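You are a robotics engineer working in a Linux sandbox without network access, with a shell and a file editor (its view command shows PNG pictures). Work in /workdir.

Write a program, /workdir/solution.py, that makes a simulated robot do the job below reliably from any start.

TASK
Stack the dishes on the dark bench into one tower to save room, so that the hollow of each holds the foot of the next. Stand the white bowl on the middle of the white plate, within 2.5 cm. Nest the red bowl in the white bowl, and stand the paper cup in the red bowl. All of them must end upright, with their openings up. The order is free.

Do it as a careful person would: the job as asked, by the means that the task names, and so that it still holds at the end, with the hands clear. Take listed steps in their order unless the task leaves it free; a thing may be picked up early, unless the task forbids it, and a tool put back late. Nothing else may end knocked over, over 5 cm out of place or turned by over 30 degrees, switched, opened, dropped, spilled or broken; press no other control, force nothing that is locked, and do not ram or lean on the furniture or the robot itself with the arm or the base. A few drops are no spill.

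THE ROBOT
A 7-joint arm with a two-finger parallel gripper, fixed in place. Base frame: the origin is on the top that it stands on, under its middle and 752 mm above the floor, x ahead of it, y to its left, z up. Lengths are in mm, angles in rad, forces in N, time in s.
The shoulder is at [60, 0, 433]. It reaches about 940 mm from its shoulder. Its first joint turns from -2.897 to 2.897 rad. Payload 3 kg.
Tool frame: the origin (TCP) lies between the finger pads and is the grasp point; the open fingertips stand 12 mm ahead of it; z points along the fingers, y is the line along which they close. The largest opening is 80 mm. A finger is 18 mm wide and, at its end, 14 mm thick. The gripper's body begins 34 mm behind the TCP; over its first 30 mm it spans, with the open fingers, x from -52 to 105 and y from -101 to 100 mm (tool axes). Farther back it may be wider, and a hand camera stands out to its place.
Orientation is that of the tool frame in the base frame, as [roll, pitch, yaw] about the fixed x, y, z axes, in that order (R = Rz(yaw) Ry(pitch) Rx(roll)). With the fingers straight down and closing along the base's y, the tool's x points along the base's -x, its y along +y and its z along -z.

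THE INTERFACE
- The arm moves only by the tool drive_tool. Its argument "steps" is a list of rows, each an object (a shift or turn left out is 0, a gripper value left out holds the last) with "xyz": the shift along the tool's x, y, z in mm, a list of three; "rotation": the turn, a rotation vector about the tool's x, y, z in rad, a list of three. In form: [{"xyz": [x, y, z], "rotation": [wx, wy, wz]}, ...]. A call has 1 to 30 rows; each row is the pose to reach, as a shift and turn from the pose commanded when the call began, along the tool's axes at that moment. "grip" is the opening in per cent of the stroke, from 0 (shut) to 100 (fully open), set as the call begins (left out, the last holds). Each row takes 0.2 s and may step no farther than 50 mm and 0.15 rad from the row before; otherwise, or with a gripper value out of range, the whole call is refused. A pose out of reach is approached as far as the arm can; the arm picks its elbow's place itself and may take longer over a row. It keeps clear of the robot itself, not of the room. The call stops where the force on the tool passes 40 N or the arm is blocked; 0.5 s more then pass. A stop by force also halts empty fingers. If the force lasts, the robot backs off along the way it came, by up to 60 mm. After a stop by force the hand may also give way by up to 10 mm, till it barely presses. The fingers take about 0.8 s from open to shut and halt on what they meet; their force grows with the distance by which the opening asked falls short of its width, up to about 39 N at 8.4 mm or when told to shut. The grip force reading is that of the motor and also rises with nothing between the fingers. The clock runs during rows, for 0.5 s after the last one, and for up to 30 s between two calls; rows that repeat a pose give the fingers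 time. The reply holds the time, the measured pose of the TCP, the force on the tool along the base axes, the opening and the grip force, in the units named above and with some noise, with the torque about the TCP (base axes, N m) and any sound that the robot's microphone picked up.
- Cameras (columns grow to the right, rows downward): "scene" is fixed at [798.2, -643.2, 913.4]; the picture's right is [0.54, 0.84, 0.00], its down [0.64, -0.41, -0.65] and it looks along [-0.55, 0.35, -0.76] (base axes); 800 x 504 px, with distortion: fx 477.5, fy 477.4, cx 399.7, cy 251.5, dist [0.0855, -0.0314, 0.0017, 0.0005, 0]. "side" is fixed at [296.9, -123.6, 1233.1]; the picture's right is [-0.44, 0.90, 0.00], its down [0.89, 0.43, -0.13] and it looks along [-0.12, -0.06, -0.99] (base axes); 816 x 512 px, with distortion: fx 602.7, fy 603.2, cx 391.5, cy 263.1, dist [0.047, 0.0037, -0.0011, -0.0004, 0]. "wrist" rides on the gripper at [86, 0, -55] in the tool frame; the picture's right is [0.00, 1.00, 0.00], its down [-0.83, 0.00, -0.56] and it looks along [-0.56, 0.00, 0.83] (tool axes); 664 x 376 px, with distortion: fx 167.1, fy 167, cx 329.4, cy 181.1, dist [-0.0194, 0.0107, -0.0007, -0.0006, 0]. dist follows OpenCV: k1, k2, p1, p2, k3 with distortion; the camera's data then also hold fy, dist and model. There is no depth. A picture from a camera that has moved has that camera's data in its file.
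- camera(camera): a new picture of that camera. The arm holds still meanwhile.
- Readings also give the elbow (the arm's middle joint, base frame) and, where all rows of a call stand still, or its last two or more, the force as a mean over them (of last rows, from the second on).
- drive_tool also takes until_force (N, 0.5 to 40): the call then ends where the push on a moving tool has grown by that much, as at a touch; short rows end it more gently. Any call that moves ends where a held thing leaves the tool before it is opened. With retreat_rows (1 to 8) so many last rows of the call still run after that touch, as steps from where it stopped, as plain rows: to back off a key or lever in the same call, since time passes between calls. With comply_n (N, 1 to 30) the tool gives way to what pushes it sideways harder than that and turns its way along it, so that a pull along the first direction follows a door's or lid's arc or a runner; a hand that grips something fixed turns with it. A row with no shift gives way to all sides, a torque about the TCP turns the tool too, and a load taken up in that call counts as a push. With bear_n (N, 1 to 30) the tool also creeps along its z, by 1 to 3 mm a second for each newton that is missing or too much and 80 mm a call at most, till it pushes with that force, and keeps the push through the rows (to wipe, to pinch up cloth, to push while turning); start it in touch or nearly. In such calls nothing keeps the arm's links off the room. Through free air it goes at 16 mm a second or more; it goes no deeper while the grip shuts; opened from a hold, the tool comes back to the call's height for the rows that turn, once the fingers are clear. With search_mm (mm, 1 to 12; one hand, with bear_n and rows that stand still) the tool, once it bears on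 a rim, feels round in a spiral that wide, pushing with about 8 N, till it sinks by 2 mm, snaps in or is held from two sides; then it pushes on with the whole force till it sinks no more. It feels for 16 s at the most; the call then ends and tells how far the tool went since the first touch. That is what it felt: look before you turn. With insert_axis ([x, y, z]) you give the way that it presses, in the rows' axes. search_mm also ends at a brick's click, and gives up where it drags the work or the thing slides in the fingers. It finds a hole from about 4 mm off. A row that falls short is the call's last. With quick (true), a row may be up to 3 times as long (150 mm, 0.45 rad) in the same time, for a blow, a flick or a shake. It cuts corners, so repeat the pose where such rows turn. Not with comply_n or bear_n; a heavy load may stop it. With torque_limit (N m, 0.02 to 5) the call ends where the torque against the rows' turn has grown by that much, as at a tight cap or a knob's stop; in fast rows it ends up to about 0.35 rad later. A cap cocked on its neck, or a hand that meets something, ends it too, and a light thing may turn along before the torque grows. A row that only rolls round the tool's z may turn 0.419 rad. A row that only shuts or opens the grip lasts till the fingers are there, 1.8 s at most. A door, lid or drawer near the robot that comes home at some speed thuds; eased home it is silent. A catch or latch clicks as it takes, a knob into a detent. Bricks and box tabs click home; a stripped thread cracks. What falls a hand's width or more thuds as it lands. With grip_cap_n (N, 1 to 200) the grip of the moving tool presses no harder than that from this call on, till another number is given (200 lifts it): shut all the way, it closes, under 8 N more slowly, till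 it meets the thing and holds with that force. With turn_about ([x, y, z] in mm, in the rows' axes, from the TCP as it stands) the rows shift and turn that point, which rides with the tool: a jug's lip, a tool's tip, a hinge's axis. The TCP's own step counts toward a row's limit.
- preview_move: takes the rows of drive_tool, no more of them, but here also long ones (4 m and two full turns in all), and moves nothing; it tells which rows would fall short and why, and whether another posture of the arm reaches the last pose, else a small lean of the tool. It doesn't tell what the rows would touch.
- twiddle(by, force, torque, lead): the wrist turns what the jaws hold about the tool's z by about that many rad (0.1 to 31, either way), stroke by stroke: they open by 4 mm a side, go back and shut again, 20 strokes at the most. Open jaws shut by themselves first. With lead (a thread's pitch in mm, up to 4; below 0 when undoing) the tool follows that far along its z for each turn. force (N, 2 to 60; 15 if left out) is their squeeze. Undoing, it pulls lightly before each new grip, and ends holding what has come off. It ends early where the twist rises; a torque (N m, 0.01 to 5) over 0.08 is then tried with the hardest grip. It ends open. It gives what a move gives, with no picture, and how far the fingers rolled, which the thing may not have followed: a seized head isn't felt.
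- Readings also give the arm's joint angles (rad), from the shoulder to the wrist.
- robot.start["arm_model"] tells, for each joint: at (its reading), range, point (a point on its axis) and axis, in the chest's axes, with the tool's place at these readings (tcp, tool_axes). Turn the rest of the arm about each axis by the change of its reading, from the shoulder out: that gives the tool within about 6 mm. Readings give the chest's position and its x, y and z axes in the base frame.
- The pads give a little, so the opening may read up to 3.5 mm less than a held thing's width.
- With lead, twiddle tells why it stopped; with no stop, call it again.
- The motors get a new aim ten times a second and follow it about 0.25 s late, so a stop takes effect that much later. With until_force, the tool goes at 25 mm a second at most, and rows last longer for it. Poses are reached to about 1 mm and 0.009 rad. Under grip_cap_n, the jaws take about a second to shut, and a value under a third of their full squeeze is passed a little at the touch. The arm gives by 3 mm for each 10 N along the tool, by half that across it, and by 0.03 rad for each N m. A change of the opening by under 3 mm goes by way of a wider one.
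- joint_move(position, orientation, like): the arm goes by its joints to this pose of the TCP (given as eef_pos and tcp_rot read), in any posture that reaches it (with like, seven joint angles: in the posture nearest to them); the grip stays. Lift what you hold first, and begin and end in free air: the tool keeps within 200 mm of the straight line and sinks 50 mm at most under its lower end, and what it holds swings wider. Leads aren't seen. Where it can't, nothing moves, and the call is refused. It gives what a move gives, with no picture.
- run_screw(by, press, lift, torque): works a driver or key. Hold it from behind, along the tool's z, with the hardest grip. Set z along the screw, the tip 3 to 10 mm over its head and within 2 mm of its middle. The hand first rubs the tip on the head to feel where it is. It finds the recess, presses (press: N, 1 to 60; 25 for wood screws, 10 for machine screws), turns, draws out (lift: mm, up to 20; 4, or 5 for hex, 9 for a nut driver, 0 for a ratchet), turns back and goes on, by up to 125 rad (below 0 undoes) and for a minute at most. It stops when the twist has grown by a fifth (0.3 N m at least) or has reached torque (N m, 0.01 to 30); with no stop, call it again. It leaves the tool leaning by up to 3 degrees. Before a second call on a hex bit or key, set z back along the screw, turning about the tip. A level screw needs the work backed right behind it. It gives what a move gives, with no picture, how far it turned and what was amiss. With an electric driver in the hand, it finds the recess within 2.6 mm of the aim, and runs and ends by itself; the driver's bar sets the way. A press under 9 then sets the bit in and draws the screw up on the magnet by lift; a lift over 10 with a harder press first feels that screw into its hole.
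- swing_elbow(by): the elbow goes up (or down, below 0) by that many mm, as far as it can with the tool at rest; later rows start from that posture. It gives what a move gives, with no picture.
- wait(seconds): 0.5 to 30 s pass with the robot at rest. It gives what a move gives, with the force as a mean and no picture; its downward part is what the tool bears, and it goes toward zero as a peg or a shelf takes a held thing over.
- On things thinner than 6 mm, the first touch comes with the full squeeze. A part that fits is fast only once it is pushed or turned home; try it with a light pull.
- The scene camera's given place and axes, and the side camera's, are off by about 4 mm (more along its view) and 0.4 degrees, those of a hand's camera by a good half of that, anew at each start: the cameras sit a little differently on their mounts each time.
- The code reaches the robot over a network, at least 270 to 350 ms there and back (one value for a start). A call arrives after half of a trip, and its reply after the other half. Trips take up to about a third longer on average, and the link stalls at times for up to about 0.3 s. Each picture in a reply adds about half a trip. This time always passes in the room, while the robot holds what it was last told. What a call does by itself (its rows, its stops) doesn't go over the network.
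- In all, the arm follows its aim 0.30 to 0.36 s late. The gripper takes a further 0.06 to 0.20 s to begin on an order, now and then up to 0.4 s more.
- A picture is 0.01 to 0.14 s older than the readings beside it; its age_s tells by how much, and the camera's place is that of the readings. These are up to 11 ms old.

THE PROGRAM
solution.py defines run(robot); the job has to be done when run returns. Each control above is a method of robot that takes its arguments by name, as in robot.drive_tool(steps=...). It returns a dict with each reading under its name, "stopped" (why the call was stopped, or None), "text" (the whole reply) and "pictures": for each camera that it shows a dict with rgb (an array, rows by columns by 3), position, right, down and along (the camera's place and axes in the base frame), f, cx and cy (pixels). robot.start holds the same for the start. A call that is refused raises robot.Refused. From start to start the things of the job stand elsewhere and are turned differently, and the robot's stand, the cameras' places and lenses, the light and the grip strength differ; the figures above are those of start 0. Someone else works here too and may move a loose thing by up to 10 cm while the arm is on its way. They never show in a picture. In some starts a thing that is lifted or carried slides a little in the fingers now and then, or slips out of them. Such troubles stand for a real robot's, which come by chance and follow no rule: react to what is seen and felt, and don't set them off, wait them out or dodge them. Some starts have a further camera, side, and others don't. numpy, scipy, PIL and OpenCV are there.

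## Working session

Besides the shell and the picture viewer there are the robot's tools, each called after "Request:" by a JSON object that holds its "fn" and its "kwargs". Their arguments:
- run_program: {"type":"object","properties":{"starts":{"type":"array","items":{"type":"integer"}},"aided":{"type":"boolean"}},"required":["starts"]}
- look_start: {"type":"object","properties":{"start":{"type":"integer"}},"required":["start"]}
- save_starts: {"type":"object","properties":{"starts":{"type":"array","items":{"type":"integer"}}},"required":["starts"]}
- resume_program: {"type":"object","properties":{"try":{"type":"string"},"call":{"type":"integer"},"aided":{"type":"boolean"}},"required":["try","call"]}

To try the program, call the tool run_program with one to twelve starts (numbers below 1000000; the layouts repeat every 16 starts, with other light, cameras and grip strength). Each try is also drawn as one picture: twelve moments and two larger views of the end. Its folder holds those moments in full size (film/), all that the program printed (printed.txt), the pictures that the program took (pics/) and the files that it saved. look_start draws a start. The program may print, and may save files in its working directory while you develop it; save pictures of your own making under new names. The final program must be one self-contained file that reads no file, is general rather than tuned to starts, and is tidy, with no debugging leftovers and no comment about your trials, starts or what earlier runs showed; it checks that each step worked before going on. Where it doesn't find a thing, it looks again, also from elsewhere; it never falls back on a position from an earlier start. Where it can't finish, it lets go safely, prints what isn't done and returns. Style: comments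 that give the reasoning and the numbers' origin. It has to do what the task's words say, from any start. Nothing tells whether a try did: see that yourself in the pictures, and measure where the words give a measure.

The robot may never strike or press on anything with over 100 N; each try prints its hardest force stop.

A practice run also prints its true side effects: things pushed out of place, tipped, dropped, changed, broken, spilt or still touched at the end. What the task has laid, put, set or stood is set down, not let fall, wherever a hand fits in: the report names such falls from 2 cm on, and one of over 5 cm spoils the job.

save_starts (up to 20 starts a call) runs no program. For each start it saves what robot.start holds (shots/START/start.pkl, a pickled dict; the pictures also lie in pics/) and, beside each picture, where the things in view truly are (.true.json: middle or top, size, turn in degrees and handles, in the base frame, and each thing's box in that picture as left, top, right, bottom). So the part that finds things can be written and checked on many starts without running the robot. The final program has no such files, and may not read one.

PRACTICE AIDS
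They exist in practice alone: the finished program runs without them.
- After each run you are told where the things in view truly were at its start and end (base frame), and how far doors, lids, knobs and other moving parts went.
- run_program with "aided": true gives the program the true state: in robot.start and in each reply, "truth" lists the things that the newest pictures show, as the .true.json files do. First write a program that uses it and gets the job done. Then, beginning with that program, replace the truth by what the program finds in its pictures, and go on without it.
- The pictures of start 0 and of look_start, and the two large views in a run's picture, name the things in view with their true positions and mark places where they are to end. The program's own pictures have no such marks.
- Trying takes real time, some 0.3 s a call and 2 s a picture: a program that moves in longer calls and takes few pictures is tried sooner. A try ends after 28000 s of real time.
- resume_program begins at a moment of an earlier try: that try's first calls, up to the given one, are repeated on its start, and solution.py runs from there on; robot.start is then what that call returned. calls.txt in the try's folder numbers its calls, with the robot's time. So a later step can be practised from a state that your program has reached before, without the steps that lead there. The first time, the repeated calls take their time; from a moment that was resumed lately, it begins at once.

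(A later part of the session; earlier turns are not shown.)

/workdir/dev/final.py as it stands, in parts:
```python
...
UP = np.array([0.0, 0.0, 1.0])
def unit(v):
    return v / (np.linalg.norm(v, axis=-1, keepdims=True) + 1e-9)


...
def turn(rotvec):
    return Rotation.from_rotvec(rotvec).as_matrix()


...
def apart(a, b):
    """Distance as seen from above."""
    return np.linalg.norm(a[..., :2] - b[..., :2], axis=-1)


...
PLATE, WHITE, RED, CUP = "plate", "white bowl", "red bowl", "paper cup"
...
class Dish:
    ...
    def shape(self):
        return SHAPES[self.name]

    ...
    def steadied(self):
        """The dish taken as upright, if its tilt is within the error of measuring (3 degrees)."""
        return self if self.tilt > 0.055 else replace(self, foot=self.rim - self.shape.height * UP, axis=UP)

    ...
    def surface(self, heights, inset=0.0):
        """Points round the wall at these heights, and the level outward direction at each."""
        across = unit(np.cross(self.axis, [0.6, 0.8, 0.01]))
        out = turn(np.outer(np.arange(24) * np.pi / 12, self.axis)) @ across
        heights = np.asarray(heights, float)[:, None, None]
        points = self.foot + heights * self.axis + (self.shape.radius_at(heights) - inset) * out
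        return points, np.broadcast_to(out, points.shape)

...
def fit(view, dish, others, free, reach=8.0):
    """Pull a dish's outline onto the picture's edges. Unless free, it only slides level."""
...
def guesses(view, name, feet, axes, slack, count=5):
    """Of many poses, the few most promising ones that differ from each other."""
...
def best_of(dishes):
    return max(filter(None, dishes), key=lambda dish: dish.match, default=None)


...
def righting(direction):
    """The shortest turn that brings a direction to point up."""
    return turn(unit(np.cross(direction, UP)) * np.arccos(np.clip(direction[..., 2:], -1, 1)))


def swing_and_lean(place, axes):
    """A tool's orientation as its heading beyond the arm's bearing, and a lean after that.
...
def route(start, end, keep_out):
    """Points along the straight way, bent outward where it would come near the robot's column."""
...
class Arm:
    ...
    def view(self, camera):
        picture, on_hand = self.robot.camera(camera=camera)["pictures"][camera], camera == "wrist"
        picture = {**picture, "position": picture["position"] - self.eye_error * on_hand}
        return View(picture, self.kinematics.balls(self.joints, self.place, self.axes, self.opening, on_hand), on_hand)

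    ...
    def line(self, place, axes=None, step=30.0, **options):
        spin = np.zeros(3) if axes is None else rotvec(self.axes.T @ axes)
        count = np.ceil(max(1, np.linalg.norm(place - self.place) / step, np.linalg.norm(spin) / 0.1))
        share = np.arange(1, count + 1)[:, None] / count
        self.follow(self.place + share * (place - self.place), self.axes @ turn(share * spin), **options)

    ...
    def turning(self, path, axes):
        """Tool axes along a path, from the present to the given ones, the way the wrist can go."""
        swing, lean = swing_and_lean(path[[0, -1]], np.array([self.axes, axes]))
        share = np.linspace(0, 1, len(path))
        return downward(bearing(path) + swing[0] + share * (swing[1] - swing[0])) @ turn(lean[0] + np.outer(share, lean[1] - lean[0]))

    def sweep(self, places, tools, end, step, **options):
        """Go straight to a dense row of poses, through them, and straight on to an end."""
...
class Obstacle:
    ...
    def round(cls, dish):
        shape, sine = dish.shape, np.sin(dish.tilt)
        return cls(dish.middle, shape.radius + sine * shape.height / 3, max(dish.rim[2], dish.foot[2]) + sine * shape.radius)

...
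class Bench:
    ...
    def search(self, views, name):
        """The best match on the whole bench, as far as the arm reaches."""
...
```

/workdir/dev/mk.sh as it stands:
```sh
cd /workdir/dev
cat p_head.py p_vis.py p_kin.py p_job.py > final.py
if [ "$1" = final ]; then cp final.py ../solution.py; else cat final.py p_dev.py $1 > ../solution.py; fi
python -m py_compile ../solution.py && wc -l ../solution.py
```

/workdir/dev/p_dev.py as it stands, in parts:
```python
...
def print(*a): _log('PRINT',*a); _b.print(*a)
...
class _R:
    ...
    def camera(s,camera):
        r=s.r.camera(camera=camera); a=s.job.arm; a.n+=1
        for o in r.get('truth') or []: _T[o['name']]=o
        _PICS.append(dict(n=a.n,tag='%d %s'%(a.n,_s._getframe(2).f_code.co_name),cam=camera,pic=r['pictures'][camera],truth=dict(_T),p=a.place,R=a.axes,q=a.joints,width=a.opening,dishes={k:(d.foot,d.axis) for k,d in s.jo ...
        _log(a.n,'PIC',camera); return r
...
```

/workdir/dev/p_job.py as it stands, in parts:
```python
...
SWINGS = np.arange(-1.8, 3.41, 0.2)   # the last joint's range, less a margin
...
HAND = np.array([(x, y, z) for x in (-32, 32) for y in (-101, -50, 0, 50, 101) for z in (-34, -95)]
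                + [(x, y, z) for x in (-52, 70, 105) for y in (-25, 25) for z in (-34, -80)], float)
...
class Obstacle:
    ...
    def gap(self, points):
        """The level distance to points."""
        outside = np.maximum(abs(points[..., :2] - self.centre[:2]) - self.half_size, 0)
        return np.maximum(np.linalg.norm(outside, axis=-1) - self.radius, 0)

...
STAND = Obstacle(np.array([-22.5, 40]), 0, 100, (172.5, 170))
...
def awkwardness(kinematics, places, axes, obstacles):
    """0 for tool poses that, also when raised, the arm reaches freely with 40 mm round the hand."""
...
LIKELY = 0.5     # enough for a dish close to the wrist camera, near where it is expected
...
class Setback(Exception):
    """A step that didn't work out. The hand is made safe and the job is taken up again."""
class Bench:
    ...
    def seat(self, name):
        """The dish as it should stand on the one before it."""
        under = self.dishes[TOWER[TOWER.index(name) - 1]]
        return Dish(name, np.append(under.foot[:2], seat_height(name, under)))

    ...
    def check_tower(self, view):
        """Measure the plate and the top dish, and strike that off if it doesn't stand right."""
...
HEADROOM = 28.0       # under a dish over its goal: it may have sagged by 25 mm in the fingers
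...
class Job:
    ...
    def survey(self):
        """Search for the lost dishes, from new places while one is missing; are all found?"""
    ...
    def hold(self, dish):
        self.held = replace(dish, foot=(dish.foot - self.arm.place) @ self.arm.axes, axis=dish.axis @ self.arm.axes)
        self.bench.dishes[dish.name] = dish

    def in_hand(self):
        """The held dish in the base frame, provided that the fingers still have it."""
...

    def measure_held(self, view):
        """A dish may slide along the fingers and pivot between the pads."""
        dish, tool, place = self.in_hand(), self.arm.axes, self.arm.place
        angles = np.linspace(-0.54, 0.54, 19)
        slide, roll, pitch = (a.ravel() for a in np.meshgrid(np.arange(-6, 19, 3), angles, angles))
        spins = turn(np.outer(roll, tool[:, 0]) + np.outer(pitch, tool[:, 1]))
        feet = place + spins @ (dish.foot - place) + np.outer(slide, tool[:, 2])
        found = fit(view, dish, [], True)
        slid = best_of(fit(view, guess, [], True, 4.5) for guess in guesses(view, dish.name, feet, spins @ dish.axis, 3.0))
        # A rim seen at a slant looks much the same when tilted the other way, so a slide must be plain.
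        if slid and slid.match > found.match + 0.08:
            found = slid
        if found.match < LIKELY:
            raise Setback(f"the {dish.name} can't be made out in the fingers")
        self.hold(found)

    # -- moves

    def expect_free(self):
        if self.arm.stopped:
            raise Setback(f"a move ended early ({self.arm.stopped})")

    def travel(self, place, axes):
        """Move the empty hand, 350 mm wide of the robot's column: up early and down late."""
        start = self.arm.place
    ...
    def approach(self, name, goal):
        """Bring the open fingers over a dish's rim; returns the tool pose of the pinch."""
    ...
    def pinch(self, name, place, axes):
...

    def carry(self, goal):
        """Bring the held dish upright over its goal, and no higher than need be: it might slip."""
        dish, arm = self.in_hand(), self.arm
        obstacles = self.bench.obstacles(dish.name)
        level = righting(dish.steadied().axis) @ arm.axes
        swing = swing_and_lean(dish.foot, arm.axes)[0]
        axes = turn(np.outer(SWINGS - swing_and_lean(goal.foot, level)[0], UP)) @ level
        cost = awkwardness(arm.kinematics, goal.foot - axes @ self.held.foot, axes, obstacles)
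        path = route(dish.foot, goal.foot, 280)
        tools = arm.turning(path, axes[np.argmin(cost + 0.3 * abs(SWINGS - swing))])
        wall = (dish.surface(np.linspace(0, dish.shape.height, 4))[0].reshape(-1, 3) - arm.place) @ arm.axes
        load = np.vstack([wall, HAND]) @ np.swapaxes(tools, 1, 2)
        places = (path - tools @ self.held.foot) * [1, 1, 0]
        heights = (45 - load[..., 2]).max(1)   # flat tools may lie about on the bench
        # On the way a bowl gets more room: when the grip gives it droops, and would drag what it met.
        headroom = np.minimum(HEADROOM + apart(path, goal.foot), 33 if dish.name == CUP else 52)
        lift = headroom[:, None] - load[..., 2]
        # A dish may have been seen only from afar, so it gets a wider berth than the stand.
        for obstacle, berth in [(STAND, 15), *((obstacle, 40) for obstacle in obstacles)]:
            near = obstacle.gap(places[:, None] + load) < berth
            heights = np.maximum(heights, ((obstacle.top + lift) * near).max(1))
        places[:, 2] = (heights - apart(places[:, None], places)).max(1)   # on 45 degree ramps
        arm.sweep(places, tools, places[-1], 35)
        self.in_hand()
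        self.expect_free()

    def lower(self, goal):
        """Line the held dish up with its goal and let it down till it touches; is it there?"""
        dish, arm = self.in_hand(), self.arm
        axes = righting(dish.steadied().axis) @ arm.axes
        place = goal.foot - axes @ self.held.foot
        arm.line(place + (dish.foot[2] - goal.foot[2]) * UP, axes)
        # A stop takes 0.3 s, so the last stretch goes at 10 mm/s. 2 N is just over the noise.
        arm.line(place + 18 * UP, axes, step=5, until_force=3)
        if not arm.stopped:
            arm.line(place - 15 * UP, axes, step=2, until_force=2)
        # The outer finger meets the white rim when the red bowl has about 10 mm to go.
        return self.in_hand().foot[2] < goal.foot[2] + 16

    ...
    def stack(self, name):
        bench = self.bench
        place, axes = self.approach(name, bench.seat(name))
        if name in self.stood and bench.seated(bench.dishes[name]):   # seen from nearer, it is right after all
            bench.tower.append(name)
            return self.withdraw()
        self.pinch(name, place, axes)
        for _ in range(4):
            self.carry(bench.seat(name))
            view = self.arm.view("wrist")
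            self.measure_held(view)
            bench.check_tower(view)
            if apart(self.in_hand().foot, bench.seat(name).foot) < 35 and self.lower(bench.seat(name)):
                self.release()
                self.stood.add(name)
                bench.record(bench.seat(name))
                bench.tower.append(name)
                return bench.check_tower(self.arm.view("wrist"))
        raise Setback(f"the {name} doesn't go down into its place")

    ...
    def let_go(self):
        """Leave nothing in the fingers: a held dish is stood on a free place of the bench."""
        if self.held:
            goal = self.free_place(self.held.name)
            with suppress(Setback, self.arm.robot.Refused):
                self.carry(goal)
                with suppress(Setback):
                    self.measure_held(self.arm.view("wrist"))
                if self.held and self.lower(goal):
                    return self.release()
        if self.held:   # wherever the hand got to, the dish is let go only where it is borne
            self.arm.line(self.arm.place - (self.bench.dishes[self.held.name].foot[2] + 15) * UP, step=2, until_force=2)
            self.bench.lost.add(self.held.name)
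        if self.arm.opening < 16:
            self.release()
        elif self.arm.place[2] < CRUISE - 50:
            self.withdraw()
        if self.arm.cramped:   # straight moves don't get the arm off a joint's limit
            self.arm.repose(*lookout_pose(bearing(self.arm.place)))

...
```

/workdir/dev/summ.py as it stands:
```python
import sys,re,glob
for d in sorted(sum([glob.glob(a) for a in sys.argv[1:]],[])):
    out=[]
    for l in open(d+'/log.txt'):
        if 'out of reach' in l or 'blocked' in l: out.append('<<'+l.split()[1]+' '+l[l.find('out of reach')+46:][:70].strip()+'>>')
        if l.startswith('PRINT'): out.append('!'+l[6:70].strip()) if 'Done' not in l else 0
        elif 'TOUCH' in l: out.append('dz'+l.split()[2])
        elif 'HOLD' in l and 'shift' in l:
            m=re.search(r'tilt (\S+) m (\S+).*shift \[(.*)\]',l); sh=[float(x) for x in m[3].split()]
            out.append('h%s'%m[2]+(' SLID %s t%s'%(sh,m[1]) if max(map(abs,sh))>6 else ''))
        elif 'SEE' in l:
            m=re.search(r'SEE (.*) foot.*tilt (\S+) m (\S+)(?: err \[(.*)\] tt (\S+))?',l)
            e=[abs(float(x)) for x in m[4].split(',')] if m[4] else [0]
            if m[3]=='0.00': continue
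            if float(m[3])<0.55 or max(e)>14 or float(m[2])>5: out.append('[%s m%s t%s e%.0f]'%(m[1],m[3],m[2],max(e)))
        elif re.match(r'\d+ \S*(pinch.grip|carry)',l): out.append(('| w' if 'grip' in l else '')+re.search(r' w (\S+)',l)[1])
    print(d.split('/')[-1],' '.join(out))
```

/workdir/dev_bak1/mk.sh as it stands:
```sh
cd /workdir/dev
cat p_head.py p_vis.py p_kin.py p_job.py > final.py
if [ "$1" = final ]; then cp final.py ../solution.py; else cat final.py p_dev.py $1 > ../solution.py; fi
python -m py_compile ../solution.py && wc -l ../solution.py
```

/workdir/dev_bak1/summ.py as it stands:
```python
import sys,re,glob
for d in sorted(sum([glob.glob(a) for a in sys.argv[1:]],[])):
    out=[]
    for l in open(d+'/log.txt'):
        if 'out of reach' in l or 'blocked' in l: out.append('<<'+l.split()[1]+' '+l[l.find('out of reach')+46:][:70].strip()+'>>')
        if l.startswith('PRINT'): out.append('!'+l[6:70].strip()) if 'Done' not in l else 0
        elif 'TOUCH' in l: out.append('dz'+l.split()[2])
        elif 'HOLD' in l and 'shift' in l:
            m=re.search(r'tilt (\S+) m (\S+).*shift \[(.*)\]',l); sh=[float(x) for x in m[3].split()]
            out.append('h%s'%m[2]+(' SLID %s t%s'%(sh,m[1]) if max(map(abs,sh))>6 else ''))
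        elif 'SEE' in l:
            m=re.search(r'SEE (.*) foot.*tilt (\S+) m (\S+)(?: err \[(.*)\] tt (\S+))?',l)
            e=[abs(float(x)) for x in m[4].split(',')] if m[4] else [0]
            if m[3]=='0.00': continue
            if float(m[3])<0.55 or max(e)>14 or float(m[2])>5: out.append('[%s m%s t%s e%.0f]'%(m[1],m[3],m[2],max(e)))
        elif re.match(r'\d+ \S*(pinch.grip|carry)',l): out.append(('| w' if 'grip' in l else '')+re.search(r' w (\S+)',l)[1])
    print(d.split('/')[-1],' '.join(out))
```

View /workdir/runs/027_start345/film.png

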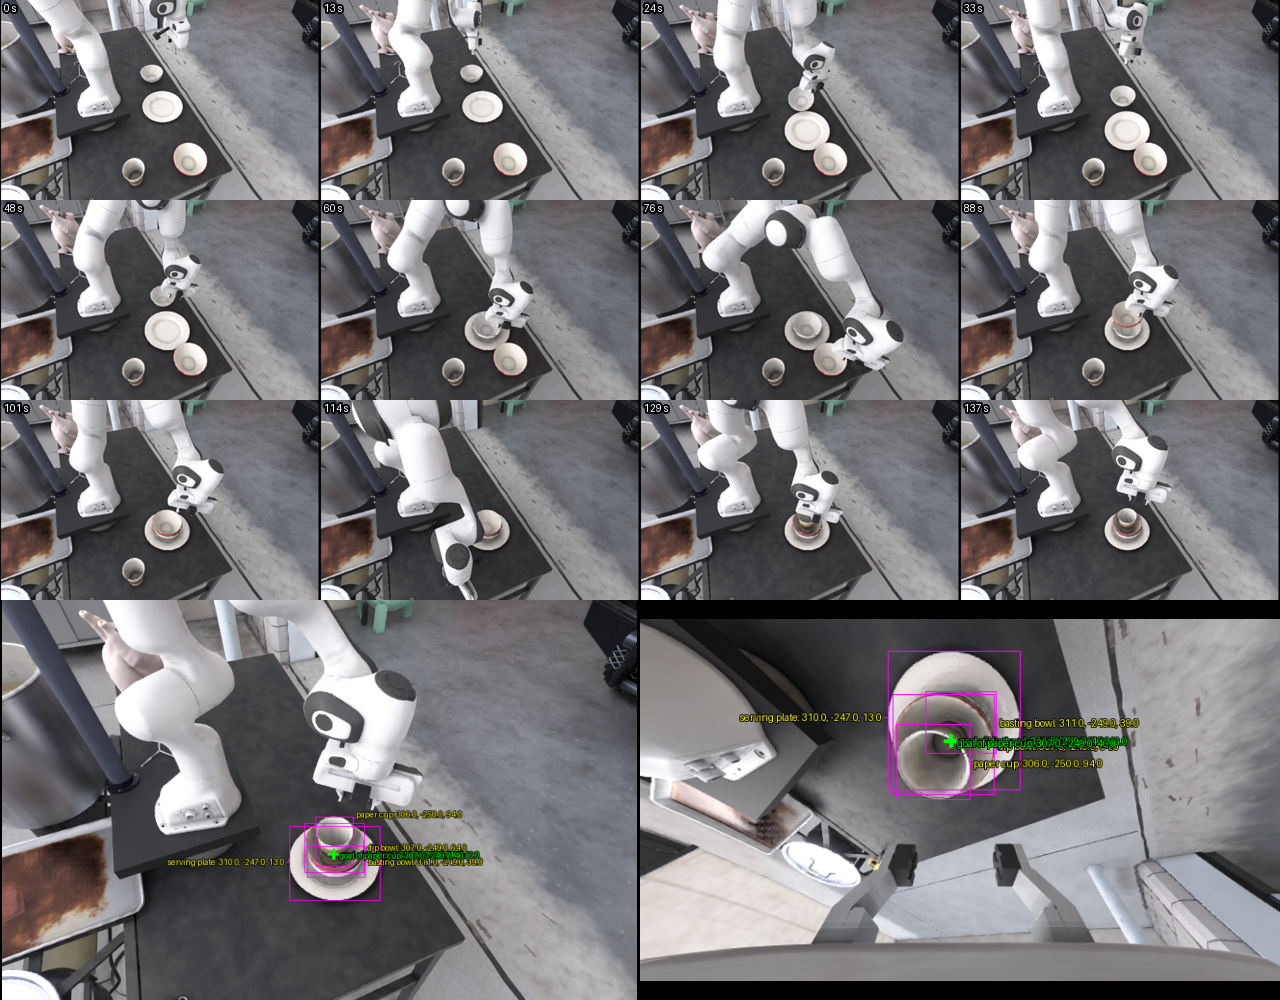

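```bash
cd /workdir && cat > dev/slides.py <<'E'
import sys,re,glob
n=0
for d in sorted(sum([glob.glob(a) for a in sys.argv[1:]],[])):
    try: L=open(d+'/log.txt').read().split('\n')
    except: continue
    cur=None; out=[]
    for l in L:
        m=re.match(r'\d+ (\S+) (\S+) \[(.*?)\] F \[(.*?)\] T \[(.*?)\] w (\S+) (\S+)',l)
        if m:
            tag=m[1]
            if 'pinch.grip' in tag: cur=dict(w0=float(m[6]),g=float(m[7]),t0=float(m[2]),seq=[],name='',sl=''); out.append(cur)
            elif cur is not None and ('carry' in tag or 'lower' in tag): cur['seq'].append((tag.split('.')[-1][0],round(float(m[2])-cur['t0'],1),float(m[6]),float(m[4].split(',')[2])))
        elif 'HOLD' in l and cur is not None:
            cur['name']=l.split()[1]
            k=re.search(r'tilt (\S+) m.*shift \[(.*)\]',l)
            if k: cur['sl']+=' t%s %s'%(k[1],k[2].split())
    for c in out:
        n+=1
        ws=[c['w0']]+[s[2] for s in c['seq']]
        jumps=[abs(a-b) for a,b in zip(ws,ws[1:])]
        first=jumps[0] if jumps else 0
        if jumps and (first>(3.0 if c['name']!='paper' else 1.0) or max(jumps[1:]+[0])>0.6):
            print(d.split('/')[-1],c['name'],c['w0'],c['g'],' '.join('%s%.0fs:w%.1f,F%.1f'%s for s in c['seq']),c['sl'])
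print(n,'carries')
E
python dev/slides.py 'runs/015_*' 'runs/016_*' 'runs/020_*' 'runs/021_*' 'runs/022_*' 'runs/027_*' | cut -c1-220
```

```text
016_start112 white 11.3 30.1 c6s:w3.0,F-3.2 l8s:w3.0,F-3.9 l10s:w3.0,F-4.1 l13s:w3.0,F-2.8  t2.9 ['3.9', '-5.8', '11.4']
020_start304 red 11.2 36.8 c4s:w11.2,F-3.0 l6s:w11.2,F-2.7 l9s:w10.0,F-3.7 l11s:w10.0,F-3.7  t2.0 ['1.8', '-0.4', '-1.7']
020_start306 paper 4.0 20.4 c4s:w2.8,F-0.5 l6s:w2.8,F-0.2 l10s:w2.8,F0.1 l13s:w2.8,F1.3  t3.5 ['-7.9', '-3.7', '1.2']
021_start311 red 11.4 23.6 c4s:w15.2,F-2.9 l9s:w15.2,F-3.0 l12s:w15.2,F-3.0 l13s:w15.2,F-1.5  t22.8 ['-0.1', '31.8', '14.6']
021_start311 paper 3.4 23.8 c4s:w0.1,F0.0 
021_start318 paper 4.1 36.9 c4s:w2.7,F0.2 l6s:w2.7,F0.3 l10s:w2.7,F0.5 l14s:w2.7,F1.0  t5.0 ['6.6', '-1.1', '1.5']
027_start342 white 11.4 35.6 c4s:w12.0,F-3.6 l6s:w12.0,F-3.8 l8s:w11.0,F-3.1 l12s:w11.0,F-2.7  t3.5 ['-2.3', '4.2', '5.1']
027_start342 paper 4.2 35.6 c3s:w0.0,F-0.1 
027_start345 white 11.6 24.3 c4s:w5.1,F-1.3 c8s:w0.0,F0.0  t36.2 ['33.4', '41.2', '18.7']
221 carries
```

```bash
cd /workdir && rm -rf dev_bak2 && mkdir dev_bak2 && cp dev/p_*.py dev_bak2/ && python - <<'E'
s=open('dev/p_job.py').read()
old=s[s.index("    def measure_held(self, view):"):s.index("    # -- moves")]
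new='''    def measure_held(self, view):
        """A dish may slide along the fingers and pivot between the pads; could it be made out?"""
        dish, tool, place = self.in_hand(), self.arm.axes, self.arm.place
        angles = np.linspace(-0.54, 0.54, 19)
        slide, roll, pitch = (a.ravel() for a in np.meshgrid(np.arange(-6, 19, 3), angles, angles))
        spins = turn(np.outer(roll, tool[:, 0]) + np.outer(pitch, tool[:, 1]))
        feet = place + spins @ (dish.foot - place) + np.outer(slide, tool[:, 2])
        found = fit(view, dish, [], True)
        slid = best_of(fit(view, guess, [], True, 4.5) for guess in guesses(view, dish.name, feet, spins @ dish.axis, 3.0))
        # A rim seen at a slant looks much the same when tilted the other way, so a slide must be plain.
        if slid and slid.match > found.match + 0.08:
            found = slid
        if found.match >= LIKELY:
            self.hold(found)
        return found.match >= LIKELY

'''
s=s.replace(old,new)
old=s[s.index("    def carry(self, goal):"):s.index("    def lower(self, goal):")]
new='''    def plan_carry(self, goal):
        """Tool poses that bring the held dish upright over its goal, and which pass over a dish.

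        The way is no higher than need be, since the dish might slip.
        """
        dish, arm = self.in_hand(), self.arm
        obstacles = self.bench.obstacles(dish.name)
        level = righting(dish.steadied().axis) @ arm.axes
        swing = swing_and_lean(dish.foot, arm.axes)[0]
        axes = turn(np.outer(SWINGS - swing_and_lean(goal.foot, level)[0], UP)) @ level
        cost = awkwardness(arm.kinematics, goal.foot - axes @ self.held.foot, axes, obstacles)
        path = route(dish.foot, goal.foot, 280)
        tools = arm.turning(path, axes[np.argmin(cost + 0.3 * abs(SWINGS - swing))])
        wall = (dish.surface(np.linspace(0, dish.shape.height, 4))[0].reshape(-1, 3) - arm.place) @ arm.axes
        load = np.vstack([wall, HAND]) @ np.swapaxes(tools, 1, 2)
        places = (path - tools @ self.held.foot) * [1, 1, 0]
        heights = (45 - load[..., 2]).max(1)   # flat tools may lie about on the bench
        # On the way a bowl gets more room, because its weight pulls it down when the grip gives.
        headroom = np.minimum(HEADROOM + apart(path, goal.foot), 33 if dish.name == CUP else 52)
        lift = headroom[:, None] - load[..., 2]
        over_dish = np.zeros(len(path), bool)
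        # A dish may have been seen only from afar, so it gets a wider berth than the stand.
        for obstacle, berth in [(STAND, 15), *((obstacle, 40) for obstacle in obstacles)]:
            near = obstacle.gap(places[:, None] + load) < berth
            heights = np.maximum(heights, ((obstacle.top + lift) * near).max(1))
            over_dish |= near[:, :len(wall)].any(1) & (obstacle is not STAND)
        places[:, 2] = (heights - apart(places[:, None], places)).max(1)   # on 45 degree ramps
        return places, tools, over_dish

    def carry(self, goal):
        """A bowl that has drooped would shove what it meets, so near a dish the hand feels its way."""
        def move(places, tools, **options):
            self.arm.sweep(places, tools, places[-1], 35, **options)
            self.in_hand()
            self.expect_free()

        places, tools, over_dish = self.plan_carry(goal)
        if goal.name == CUP or not over_dish.any():
            return move(places, tools)
        in_the_open = slice(over_dish.argmax() + 1)
        move(places[in_the_open], tools[in_the_open])
        self.measure_held(self.arm.view("wrist"))
        move(*self.plan_carry(goal)[:2], until_force=2)

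'''
s=s.replace(old,new)
s=s.replace('''            self.measure_held(view)
            bench.check_tower(view)
''','''            if not self.measure_held(view):
                raise Setback(f"the {name} can't be made out in the fingers")
            bench.check_tower(view)
''')
s=s.replace('''                self.carry(goal)
                with suppress(Setback):
                    self.measure_held(self.arm.view("wrist"))
                if self.held and self.lower(goal):
''','''                self.carry(goal)
                self.measure_held(self.arm.view("wrist"))
                if self.lower(goal):
''')
open('dev/p_job.py','w').write(s)
E
sh dev/mk.sh
```

```text
1135 ../solution.py
```

Request:
{"fn": "run_program", "kwargs": {"starts": [345,318,311,342], "aided": true}}

```text
start 345: the program ran to its end; ended at 132 s after 55 calls; force stops 0; side effects: none; picture: runs/028_start345/film.png
truly, at the start (base frame, mm): basting bowl middle [383.0, 176.0, 34.0], turned -140.0 degrees; serving plate middle [351.0, -87.0, 13.0], turned -87.0 degrees; dip bowl middle [332.0, -449.0, 34.0], turned -92.0 degrees; paper cup middle [83.0, -417.0, 56.0], turned 156.0 degrees
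truly, at the end (base frame, mm): basting bowl middle [351.0, -90.0, 39.0], turned 171.0 degrees; serving plate middle [351.0, -87.0, 13.0], turned -87.0 degrees; dip bowl middle [349.0, -92.0, 64.0], turned -47.0 degrees; paper cup middle [348.0, -93.0, 94.0], turned -136.0 degrees
truly, parts that move: yellow lighter trigger slides from 0 (shut) to 9 (open) mm: -0 at the start, -0 to -0 on the way, -0 at the end
Done: plate, white bowl, red bowl and paper cup stand in one tower.

start 318: the program ran to its end; ended at 121 s after 54 calls; force stops 0; side effects: none; picture: runs/028_start318/film.png
truly, at the start (base frame, mm): basting bowl middle [400.0, 49.0, 34.0], turned -74.0 degrees; serving plate middle [535.0, 295.0, 13.0], turned 53.0 degrees; dip bowl middle [683.0, 609.0, 34.0], turned 46.0 degrees; paper cup middle [750.0, 119.0, 56.0], turned -148.0 degrees
truly, at the end (base frame, mm): basting bowl middle [534.0, 293.0, 39.0], turned -50.0 degrees; serving plate middle [535.0, 295.0, 13.0], turned 53.0 degrees; dip bowl middle [534.0, 295.0, 64.0], turned 42.0 degrees; paper cup middle [532.0, 295.0, 94.0], turned -127.0 degrees
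truly, parts that move: yellow lighter trigger slides from 0 (shut) to 9 (open) mm: -0 at the start, -0 to -0 on the way, -0 at the end
Done: plate, white bowl, red bowl and paper cup stand in one tower.

start 311: the program ran to its end; ended at 189 s after 88 calls; force stops 0; side effects: none; picture: runs/028_start311/film.png
truly, at the start (base frame, mm): basting bowl middle [189.0, -242.0, 34.0], turned -165.0 degrees; serving plate middle [530.0, -343.0, 13.0], turned -46.0 degrees; dip bowl middle [724.0, -571.0, 34.0], turned 1.0 degrees; paper cup middle [236.0, -592.0, 56.0], turned -79.0 degrees
truly, at the end (base frame, mm): basting bowl middle [529.0, -341.0, 39.0], turned -136.0 degrees; serving plate middle [530.0, -343.0, 13.0], turned -46.0 degrees; dip bowl middle [531.0, -341.0, 64.0], turned -6.0 degrees; paper cup middle [528.0, -342.0, 94.0], turned -37.0 degrees
truly, parts that move: yellow lighter trigger slides from 0 (shut) to 9 (open) mm: -0 at the start, -0 to -0 on the way, -0 at the end
Setback: a move ended early (stopped in row 6: the force on the tool changed by as much as was asked; the commanded pose now lies on the row's line, as far along as the tool got).
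Setback: the red bowl slipped out of the fingers.
Done: plate, white bowl, red bowl and paper cup stand in one tower.

start 342: the program ran to its end; ended at 134 s after 56 calls; force stops 0; side effects: none; picture: runs/028_start342/film.png
truly, at the start (base frame, mm): basting bowl middle [641.0, 341.0, 34.0], turned -25.0 degrees; serving plate middle [511.0, 106.0, 13.0], turned 63.0 degrees; dip bowl middle [208.0, -249.0, 34.0], turned -148.0 degrees; paper cup middle [293.0, 304.0, 56.0], turned -8.0 degrees
truly, at the end (base frame, mm): basting bowl middle [513.0, 107.0, 39.0], turned -38.0 degrees; serving plate middle [511.0, 106.0, 13.0], turned 63.0 degrees; dip bowl middle [510.0, 106.0, 64.0], turned -75.0 degrees; paper cup middle [510.0, 107.0, 94.0], turned -45.0 degrees
Done: plate, white bowl, red bowl and paper cup stand in one tower.
```

```bash
cd /workdir && python dev/summ.py 'runs/028_*'; grep -v "best\|SEE" runs/028_start345/log.txt | sed -n 9,22p | cut -c1-200; echo; grep -v "best" runs/028_start311/log.txt | sed -n 42,80p | cut -c1-220
```

```text
028_start311 | w10.1 10.1 h0.82 10.1 h0.72 dz1.4 | w11.3 11.3 h0.85 10.8 !Setback: a move ended early (stopped in row 6: the force on the 10.8 h0.82 10.8 h0.81 dz1.0 | w10.7 0.1 !Setback: the red bowl slipped out of the fingers. | w10.7 10.8 h0.82 10.8 h0.90 dz5.2 | w2.7 2.7 h0.78 dz-1.8
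028_start318 | w10.7 10.7 h0.85 9.9 h0.83 dz0.8 | w11.4 11.4 h0.82 10.7 h0.80 dz5.5 | w4.3 4.3 h0.84 dz-1.1
028_start342 | w10.8 10.8 h0.73 10.7 h0.68 dz1.6 | w11.6 11.5 h0.84 11.5 h0.86 dz9.0 | w4.2 4.2 h0.80 dz-2.3
028_start345 | w11.3 11.3 h0.72 11.3 h0.71 dz1.6 | w10.3 10.2 h0.87 10.2 h0.79 dz8.0 | w3.0 3.0 h0.76 dz-1.3
8 advance.pinch 18.1 [413.1, 238.6, 50.6] F [0.6, -0.1, -0.5] T [-0.01, -0.01, 0.02] w 48.0 0.0 [0.34, 0.66, 0.22, 2.31, -0.59, 0.53, 1.59]  
9 advance.pinch.grip 20.3 [413.0, 238.5, 49.7] F [0.39, -0.43, 0.08] T [-0.05, -0.01, 0.04] w 11.3 24.3 [0.34, 0.66, 0.22, 2.31, -0.59, 0.53, 1.58]  
   HOLD white bowl foot [380.6, 176.7, -0.0] tilt 0.0 m 0.86 err [-2.4, 0.7, -0.0] tt 0 
10 advance.carry.move 22.5 [414.6, 205.9, 94.6] F [0.7, -0.1, -2.6] T [0.19, -0.07, 0.05] w 11.3 23.5 [0.22, 0.51, 0.27, 2.42, -0.53, 0.56, 1.54]  
11 PIC wrist
   HOLD white bowl foot [374.7, 148.6, 43.4] tilt 1.4 m 0.72 err [-2.1, 0.4, 0.4] tt 1 shift [3.4 0.3 1.3]
12 advance.carry.move 36.4 [422.3, -70.3, 107.6] F [0.4, 0.2, -3.7] T [0.07, -0.23, 0.01] w 11.3 24.0 [-0.22, 0.39, 0.03, 2.58, -0.33, 0.47, 1.41]  
13 PIC wrist
   HOLD white bowl foot [355.7, -86.9, 57.5] tilt 1.9 m 0.71 err [-0.4, 1.8, 0.5] tt 1 shift [ 0.5  1.1 -1.2]
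14 advance.lower.lower 38.6 [416.2, -70.2, 107.5] F [0.3, 0.0, -4.1] T [0.06, -0.23, 0.0] w 11.3 24.1 [-0.22, 0.38, 0.03, 2.6, -0.34, 0.46, 1.42]  
15 advance.lower.lower 41.0 [418.1, -71.5, 72.5] F [0.1, 0.1, -2.7] T [0.08, -0.22, 0.03] w 11.3 24.4 [-0.19, 0.5, -0.0, 2.55, -0.37, 0.39, 1.44]  
16 advance.lower.lower 44.0 [417.3, -70.8, 56.7] F [-0.3, 0.1, -3.6] T [0.11, -0.23, 0.03] w 11.3 24.1 [-0.18, 0.55, -0.02, 2.53, -0.38, 0.35, 1.46] stopped in row 11: the force on the tool changed by
   TOUCH dz 1.6 True
17 advance.release.grip 45.6 [417.5, -70.9, 56.8] F [0.21, 0.15, -0.74] T [-0.03, -0.01, 0.02] w 24.0 0.1 [-0.18, 0.55, -0.02, 2.53, -0.37, 0.35, 1.46]  

   SEE red bowl foot [723.5, -570.8, 0.0] tilt 0.5 m 0.87 err [-0.8, 0.2, -0.0] tt 0
24 advance.approach 54.8 [640.8, -546.0, 97.4] F [-0.7, 0.2, -0.4] T [0.02, -0.03, -0.03] w 47.9 0.1 [-0.94, 1.19, 0.24, 1.16, -0.11, 0.55, -2.08]  
25 PIC wrist
   SEE red bowl foot [723.8, -570.8, -0.1] tilt 0.5 m 0.90 err [-0.5, 0.3, -0.1] tt 0
   SEE red bowl foot [723.8, -570.8, 0.0] tilt 0.5 m 0.90 err [-0.5, 0.3, -0.0] tt 0
26 advance.pinch 58.4 [656.2, -552.4, 49.6] F [-0.3, 0.3, 0.1] T [0.01, 0.02, 0.01] w 47.9 0.0 [-0.89, 1.41, 0.23, 0.86, -0.12, 0.62, -2.09]  
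27 advance.pinch.grip 59.9 [656.4, -551.9, 50.4] F [0.0, 0.4, -0.08] T [-0.08, -0.02, 0.09] w 11.3 24.3 [-0.89, 1.41, 0.23, 0.87, -0.12, 0.62, -2.09]  
   HOLD red bowl foot [723.3, -570.5, -0.0] tilt 0.0 m 0.90 err [-0.7, 0.5, -0.0] tt 0 
28 advance.carry.move 62.1 [615.0, -501.0, 122.0] F [-0.4, 0.2, -3.9] T [0.02, 0.19, 0.02] w 11.3 24.2 [-0.95, 0.98, 0.24, 1.52, -0.12, 0.41, -2.0]  
29 PIC wrist
   HOLD red bowl foot [678.1, -521.4, 71.3] tilt 2.0 m 0.85 err [-2.0, 0.8, 1.2] tt 2 shift [ 0.7  2.8 -0.9]
30 advance.carry.move 70.2 [533.8, -398.2, 174.1] F [-0.9, 0.0, -2.9] T [0.11, 0.23, 0.0] w 10.8 24.1 [-0.98, 0.57, 0.26, 2.14, -0.1, 0.18, -1.89] stopped in row 6: the force on the tool changed by as much as was aske 
PRINT Setback: a move ended early (stopped in row 6: the force on the tool changed by as much as was asked; the commanded pose now lies on the row's line, as far along as the tool got).
31 let_go.carry.move 71.9 [533.5, -398.0, 175.7] F [-0.3, 0.0, -2.6] T [0.09, 0.19, 0.02] w 10.8 24.5 [-0.98, 0.57, 0.26, 2.14, -0.1, 0.18, -1.89]  
32 PIC wrist
   HOLD red bowl foot [597.8, -421.1, 123.5] tilt 3.9 m 0.82 err [-1.3, -0.4, 0.5] tt 4 shift [-1.5 -1.2  2.2]
33 let_go.carry.move 82.7 [656.1, -549.7, 97.7] F [0.1, -0.4, -3.4] T [0.1, 0.23, 0.01] w 10.8 24.0 [-0.9, 1.23, 0.21, 1.1, -0.16, 0.51, -2.01]  
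34 PIC wrist
   HOLD red bowl foot [722.1, -571.7, 47.3] tilt 0.6 m 0.81 err [-1.2, 0.6, 0.3] tt 1 shift [0.1 0.3 0.1]
35 let_go.lower.lower 84.6 [658.2, -548.2, 97.6] F [-0.4, -0.2, -2.2] T [0.08, 0.24, -0.02] w 10.8 23.8 [-0.89, 1.23, 0.21, 1.1, -0.16, 0.51, -2.01]  
36 let_go.lower.lower 86.7 [656.4, -548.6, 68.8] F [0.9, 0.3, -4.3] T [0.07, 0.24, -0.01] w 10.8 25.0 [-0.88, 1.3, 0.21, 1.04, -0.17, 0.5, -2.02]  
37 let_go.lower.lower 89.7 [657.6, -548.9, 51.3] F [0.4, -0.3, -2.0] T [0.09, 0.16, 0.0] w 10.7 23.7 [-0.88, 1.36, 0.21, 0.98, -0.17, 0.5, -2.02] stopped in row 11: the force on the tool changed by as much as was ask 
   TOUCH dz 1.0 True
38 let_go.release.grip 91.0 [657.7, -549.0, 51.5] F [0.43, -0.28, -0.75] T [-0.04, 0.03, -0.02] w 24.7 0.1 [-0.88, 1.36, 0.21, 0.97, -0.17, 0.5, -2.02]  
39 let_go.release.withdraw 92.5 [644.9, -543.4, 94.9] F [1.2, -0.2, -0.6] T [0.0, 0.01, 0.01] w 24.7 0.0 [-0.91, 1.18, 0.21, 1.2, -0.17, 0.46, -2.01]  
40 let_go.release.withdraw 94.6 [646.6, -542.6, 143.0] F [0.2, 0.4, -0.8] T [0.03, -0.03, 0.01] w 47.6 0.3 [-0.92, 1.07, 0.22, 1.27, -0.17, 0.5, -2.0]  
41 advance.approach.travel 102.4 [628.8, -536.8, 213.4] F [0.2, 0.5, -0.2] T [0.02, 0.0, 0.02] w 47.6 0.1 [-0.68, 0.97, -0.17, 1.16, 0.38, 0.95, 0.38]  
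42 advance.approach.travel 104.9 [627.4, -536.3, 156.1] F [-0.2, -0.3, 0.6] T [-0.01, -0.03, 0.02] w 47.6 0.0 [-0.6, 1.0, -0.22, 1.34, 0.54, 0.59, 0.8]  
43 PIC wrist
   SEE red bowl foot [725.9, -569.2, -1.5] tilt 0.9 m 0.77 err [0.5, 1.6, -1.5] tt 0
   SEE red bowl foot [725.9, -569.2, 0.0] tilt 0.9 m 0.77 err [0.5, 1.6, -0.0] tt 0
44 advance.approach 107.0 [645.7, -540.9, 98.0] F [-0.2, -0.8, 0.2] T [0.0, 0.01, -0.02] w 47.6 0.1 [-0.61, 1.19, -0.21, 1.14, 0.53, 0.59, 0.83]  
45 PIC wrist
   SEE red bowl foot [726.5, -569.9, 0.8] tilt 0.7 m 0.75 err [1.1, 0.9, 0.8] tt 0
   SEE red bowl foot [726.5, -569.9, 0.0] tilt 0.7 m 0.75 err [1.1, 0.9, -0.0] tt 0
46 advance.pinch 110.5 [658.5, -548.4, 49.6] F [-0.5, -0.1, 0.0] T [-0.02, 0.01, -0.02] w 47.6 0.1 [-0.64, 1.4, -0.21, 0.87, 0.51, 0.64, 0.89]  
47 advance.pinch.grip 112.2 [659.0, -548.1, 50.0] F [0.21, 0.48, 0.23] T [-0.05, 0.0, 0.08] w 10.7 23.7 [-0.64, 1.4, -0.21, 0.88, 0.51, 0.63, 0.89]  
   HOLD red bowl foot [725.7, -570.2, -0.0] tilt 0.0 m 0.75 err [0.7, 0.8, -0.0] tt 0 
48 advance.carry.move 114.4 [616.5, -499.2, 124.1] F [0.5, -1.4, -0.1] T [0.01, 0.05, -0.02] w 0.1 16.7 [-0.57, 0.96, -0.18, 1.5, 0.57, 0.45, 0.76]  
```

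View /workdir/runs/028_start311/film.png

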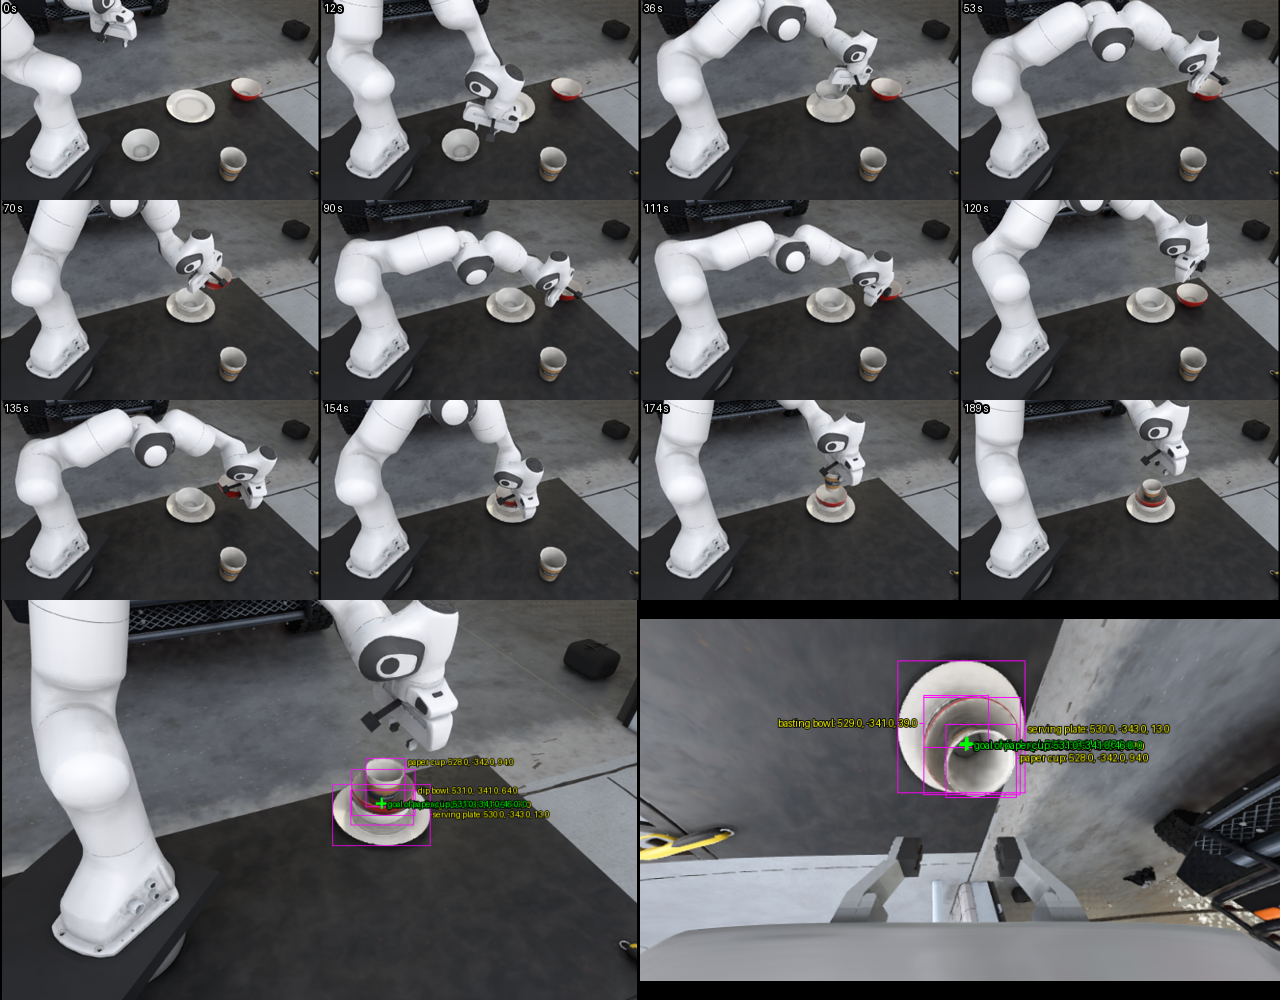

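```bash
cd /workdir && python - <<'E'
s=open('dev/p_job.py').read()
old=s[s.index("    def carry(self, goal):"):s.index("    def lower(self, goal):")]
new='''    def carry(self, goal):
        """A bowl that has drooped would shove what it meets, so near a dish the hand feels its way."""
        places, tools, over_dish = self.plan_carry(goal)
        feel = goal.name != CUP and over_dish.any()   # the cup is too light to shove anything
        free = over_dish.argmax() + 1 if feel else len(places)
        self.arm.sweep(places[:free], tools[:free], places[free - 1], 35)
        for _ in range(3 if feel else 0):   # a small slide jolts the hand as much as a touch does
            self.in_hand()
            self.measure_held(self.arm.view("wrist"))
            places, tools, _ = self.plan_carry(goal)
            self.arm.sweep(places, tools, places[-1], 35, until_force=2)
            if not self.arm.stopped:
                break
        self.in_hand()
        self.expect_free()

'''
s=s.replace(old,new)
open('dev/p_job.py','w').write(s)
E
cat > dev/x_shove.py <<'E'

def run(robot):
    j=Job(_R(robot)); a=j.arm; j.survey()
    j.pinch(WHITE,*j.approach(WHITE,j.bench.seat(WHITE)))
    def T(tag):
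        r=robot.camera(camera='scene'); _b.print(tag,a.place.round(),a.opening,(a.stopped or '')[:30],{o['name'][:5]:(o['centre'],o['tilt']) for o in r['truth'] if o['name'] in('serving plate','basting bowl')})
    a.line(a.place+8*UP); T('lifted')
    d=j.in_hand(); p=j.bench.dishes[PLATE].foot; u=unit((p-d.foot)*[1,1,0]); D=apart(p,d.foot)
    a.line(a.place+u*(D-200)); T('gate')
    for k in range(3):
        r=a.place.copy(); a.line(a.place+u*60,step=35,until_force=2); T('guard %.0f'%np.linalg.norm(a.place-r))
    r=robot.drive_tool(steps=[{'xyz':((u*k*5)@a.axes).tolist()} for k in range(1,4)]); _b.print(r['wrist_force'])
E
sh dev/mk.sh x_shove.py
```

```text
1148 ../solution.py
```

Request:
{"fn": "run_program", "kwargs": {"starts": [345,318,311,344], "aided": true}}

```text
start 345: the program ran to its end; ended at 32 s after 20 calls; force stops 0; side effects: baste bowl is still touched; picture: runs/029_start345/film.png
truly, at the start (base frame, mm): basting bowl middle [383.0, 176.0, 34.0], turned -140.0 degrees; serving plate middle [351.0, -87.0, 13.0], turned -87.0 degrees; dip bowl middle [332.0, -449.0, 34.0], turned -92.0 degrees; paper cup middle [83.0, -417.0, 56.0], turned 156.0 degrees
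truly, at the end (base frame, mm): basting bowl middle [366.0, 60.0, 43.0], turned -145.0 degrees; serving plate middle [350.0, -103.0, 13.0], turned -85.0 degrees; dip bowl middle [332.0, -449.0, 34.0], turned -92.0 degrees; paper cup middle [83.0, -417.0, 56.0], turned 156.0 degrees
lifted [413. 237.  57.] 11.3  {'basti': ([379.0, 176.0, 41.0], 2), 'servi': ([351.0, -87.0, 13.0], 0)}
gate [407. 174.  59.] 11.3  {'basti': ([373.0, 113.0, 42.0], 1), 'servi': ([351.0, -87.0, 13.0], 0)}
guard 35 [402. 139.  59.] 11.3 stopped in row 2: the force on {'basti': ([368.0, 78.0, 42.0], 1), 'servi': ([351.0, -89.0, 13.0], 0)}
guard 1 [403. 137.  59.] 11.3 stopped in row 1: the force on {'basti': ([368.0, 77.0, 42.0], 2), 'servi': ([351.0, -90.0, 13.0], 0)}
guard 3 [402. 134.  59.] 11.3 stopped in row 1: the force on {'basti': ([368.0, 74.0, 42.0], 2), 'servi': ([351.0, -94.0, 13.0], 0)}
[0.0, 2.9, -0.9]

start 318: the program ran to its end; ended at 31 s after 20 calls; force stops 0; side effects: baste bowl is still touched; picture: runs/029_start318/film.png
truly, at the start (base frame, mm): basting bowl middle [400.0, 49.0, 34.0], turned -74.0 degrees; serving plate middle [535.0, 295.0, 13.0], turned 53.0 degrees; dip bowl middle [683.0, 609.0, 34.0], turned 46.0 degrees; paper cup middle [750.0, 119.0, 56.0], turned -148.0 degrees
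truly, at the end (base frame, mm): basting bowl middle [445.0, 126.0, 35.0], turned -75.0 degrees; serving plate middle [535.0, 295.0, 13.0], turned 53.0 degrees; dip bowl middle [683.0, 609.0, 34.0], turned 46.0 degrees; paper cup middle [750.0, 119.0, 56.0], turned -148.0 degrees; lifting hook middle [382.0, -280.0, 7.0], turned -139.0 degrees
lifted [464.  73.  58.] 10.7  {'basti': ([400.0, 49.0, 41.0], 1), 'servi': ([535.0, 295.0, 13.0], 0)}
gate [501. 137.  57.] 10.1  {'basti': ([433.0, 110.0, 36.0], 3), 'servi': ([535.0, 295.0, 13.0], 0)}
guard 2 [503. 138.  58.] 10.1 stopped in row 1: the force on {'basti': ([434.0, 113.0, 35.0], 2), 'servi': ([535.0, 295.0, 13.0], 0)}
guard 1 [503. 139.  58.] 10.0 stopped in row 1: the force on {'basti': ([435.0, 113.0, 35.0], 2), 'servi': ([535.0, 295.0, 13.0], 0)}
guard 4 [504. 141.  61.] 4.1 stopped in row 1: the force on {'basti': ([438.0, 117.0, 34.0], 0), 'servi': ([535.0, 295.0, 13.0], 0)}
[-2.1, -2.9, 8.4]

start 311: the program ran to its end; ended at 32 s after 21 calls; force stops 0; side effects: baste bowl is still touched; picture: runs/029_start311/film.png
truly, at the start (base frame, mm): basting bowl middle [189.0, -242.0, 34.0], turned -165.0 degrees; serving plate middle [530.0, -343.0, 13.0], turned -46.0 degrees; dip bowl middle [724.0, -571.0, 34.0], turned 1.0 degrees; paper cup middle [236.0, -592.0, 56.0], turned -79.0 degrees
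truly, at the end (base frame, mm): basting bowl middle [388.0, -302.0, 42.0], turned -162.0 degrees; serving plate middle [547.0, -349.0, 13.0], turned -46.0 degrees; dip bowl middle [724.0, -571.0, 34.0], turned 1.0 degrees; paper cup middle [236.0, -592.0, 56.0], turned -79.0 degrees
lifted [ 209. -309.   57.] 9.8  {'basti': ([186.0, -244.0, 41.0], 1), 'servi': ([530.0, -343.0, 13.0], 0)}
gate [ 363. -353.   56.] 9.8  {'basti': ([340.0, -288.0, 39.0], 1), 'servi': ([530.0, -343.0, 13.0], 0)}
guard 31 [ 393. -361.   56.] 9.8 stopped in row 2: the force on {'basti': ([370.0, -296.0, 40.0], 1), 'servi': ([533.0, -344.0, 13.0], 0)}
guard 2 [ 394. -362.   56.] 9.8 stopped in row 1: the force on {'basti': ([371.0, -297.0, 40.0], 1), 'servi': ([536.0, -345.0, 13.0], 0)}
guard 4 [ 398. -363.   56.] 9.8 stopped in row 1: the force on {'basti': ([375.0, -298.0, 40.0], 1), 'servi': ([539.0, -346.0, 13.0], 0)}
[-2.6, 0.9, 0.9]

start 344: the program ran to its end; ended at 30 s after 20 calls; force stops 0; side effects: baste bowl is still touched; picture: runs/029_start344/film.png
truly, at the start (base frame, mm): basting bowl middle [333.0, 105.0, 34.0], turned 130.0 degrees; serving plate middle [624.0, 100.0, 13.0], turned -1.0 degrees; dip bowl middle [927.0, 166.0, 34.0], turned -110.0 degrees; paper cup middle [846.0, -110.0, 56.0], turned -43.0 degrees
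truly, at the end (base frame, mm): basting bowl middle [475.0, 109.0, 40.0], turned 128.0 degrees; serving plate middle [643.0, 100.0, 13.0], turned -1.0 degrees; dip bowl middle [927.0, 166.0, 34.0], turned -110.0 degrees; paper cup middle [846.0, -110.0, 56.0], turned -43.0 degrees
lifted [375. 165.  58.] 10.6  {'basti': ([333.0, 108.0, 41.0], 1), 'servi': ([624.0, 100.0, 13.0], 0)}
gate [462. 165.  57.] 10.6  {'basti': ([421.0, 109.0, 40.0], 1), 'servi': ([624.0, 100.0, 13.0], 0)}
guard 35 [498. 164.  56.] 10.6 stopped in row 2: the force on {'basti': ([456.0, 108.0, 40.0], 1), 'servi': ([627.0, 100.0, 13.0], 0)}
guard 3 [501. 164.  57.] 10.6 stopped in row 1: the force on {'basti': ([459.0, 108.0, 40.0], 2), 'servi': ([630.0, 100.0, 13.0], 0)}
guard 3 [504. 165.  56.] 10.6 stopped in row 1: the force on {'basti': ([462.0, 109.0, 39.0], 2), 'servi': ([633.0, 100.0, 13.0], 0)}
[-2.8, 0.7, -0.9]
```

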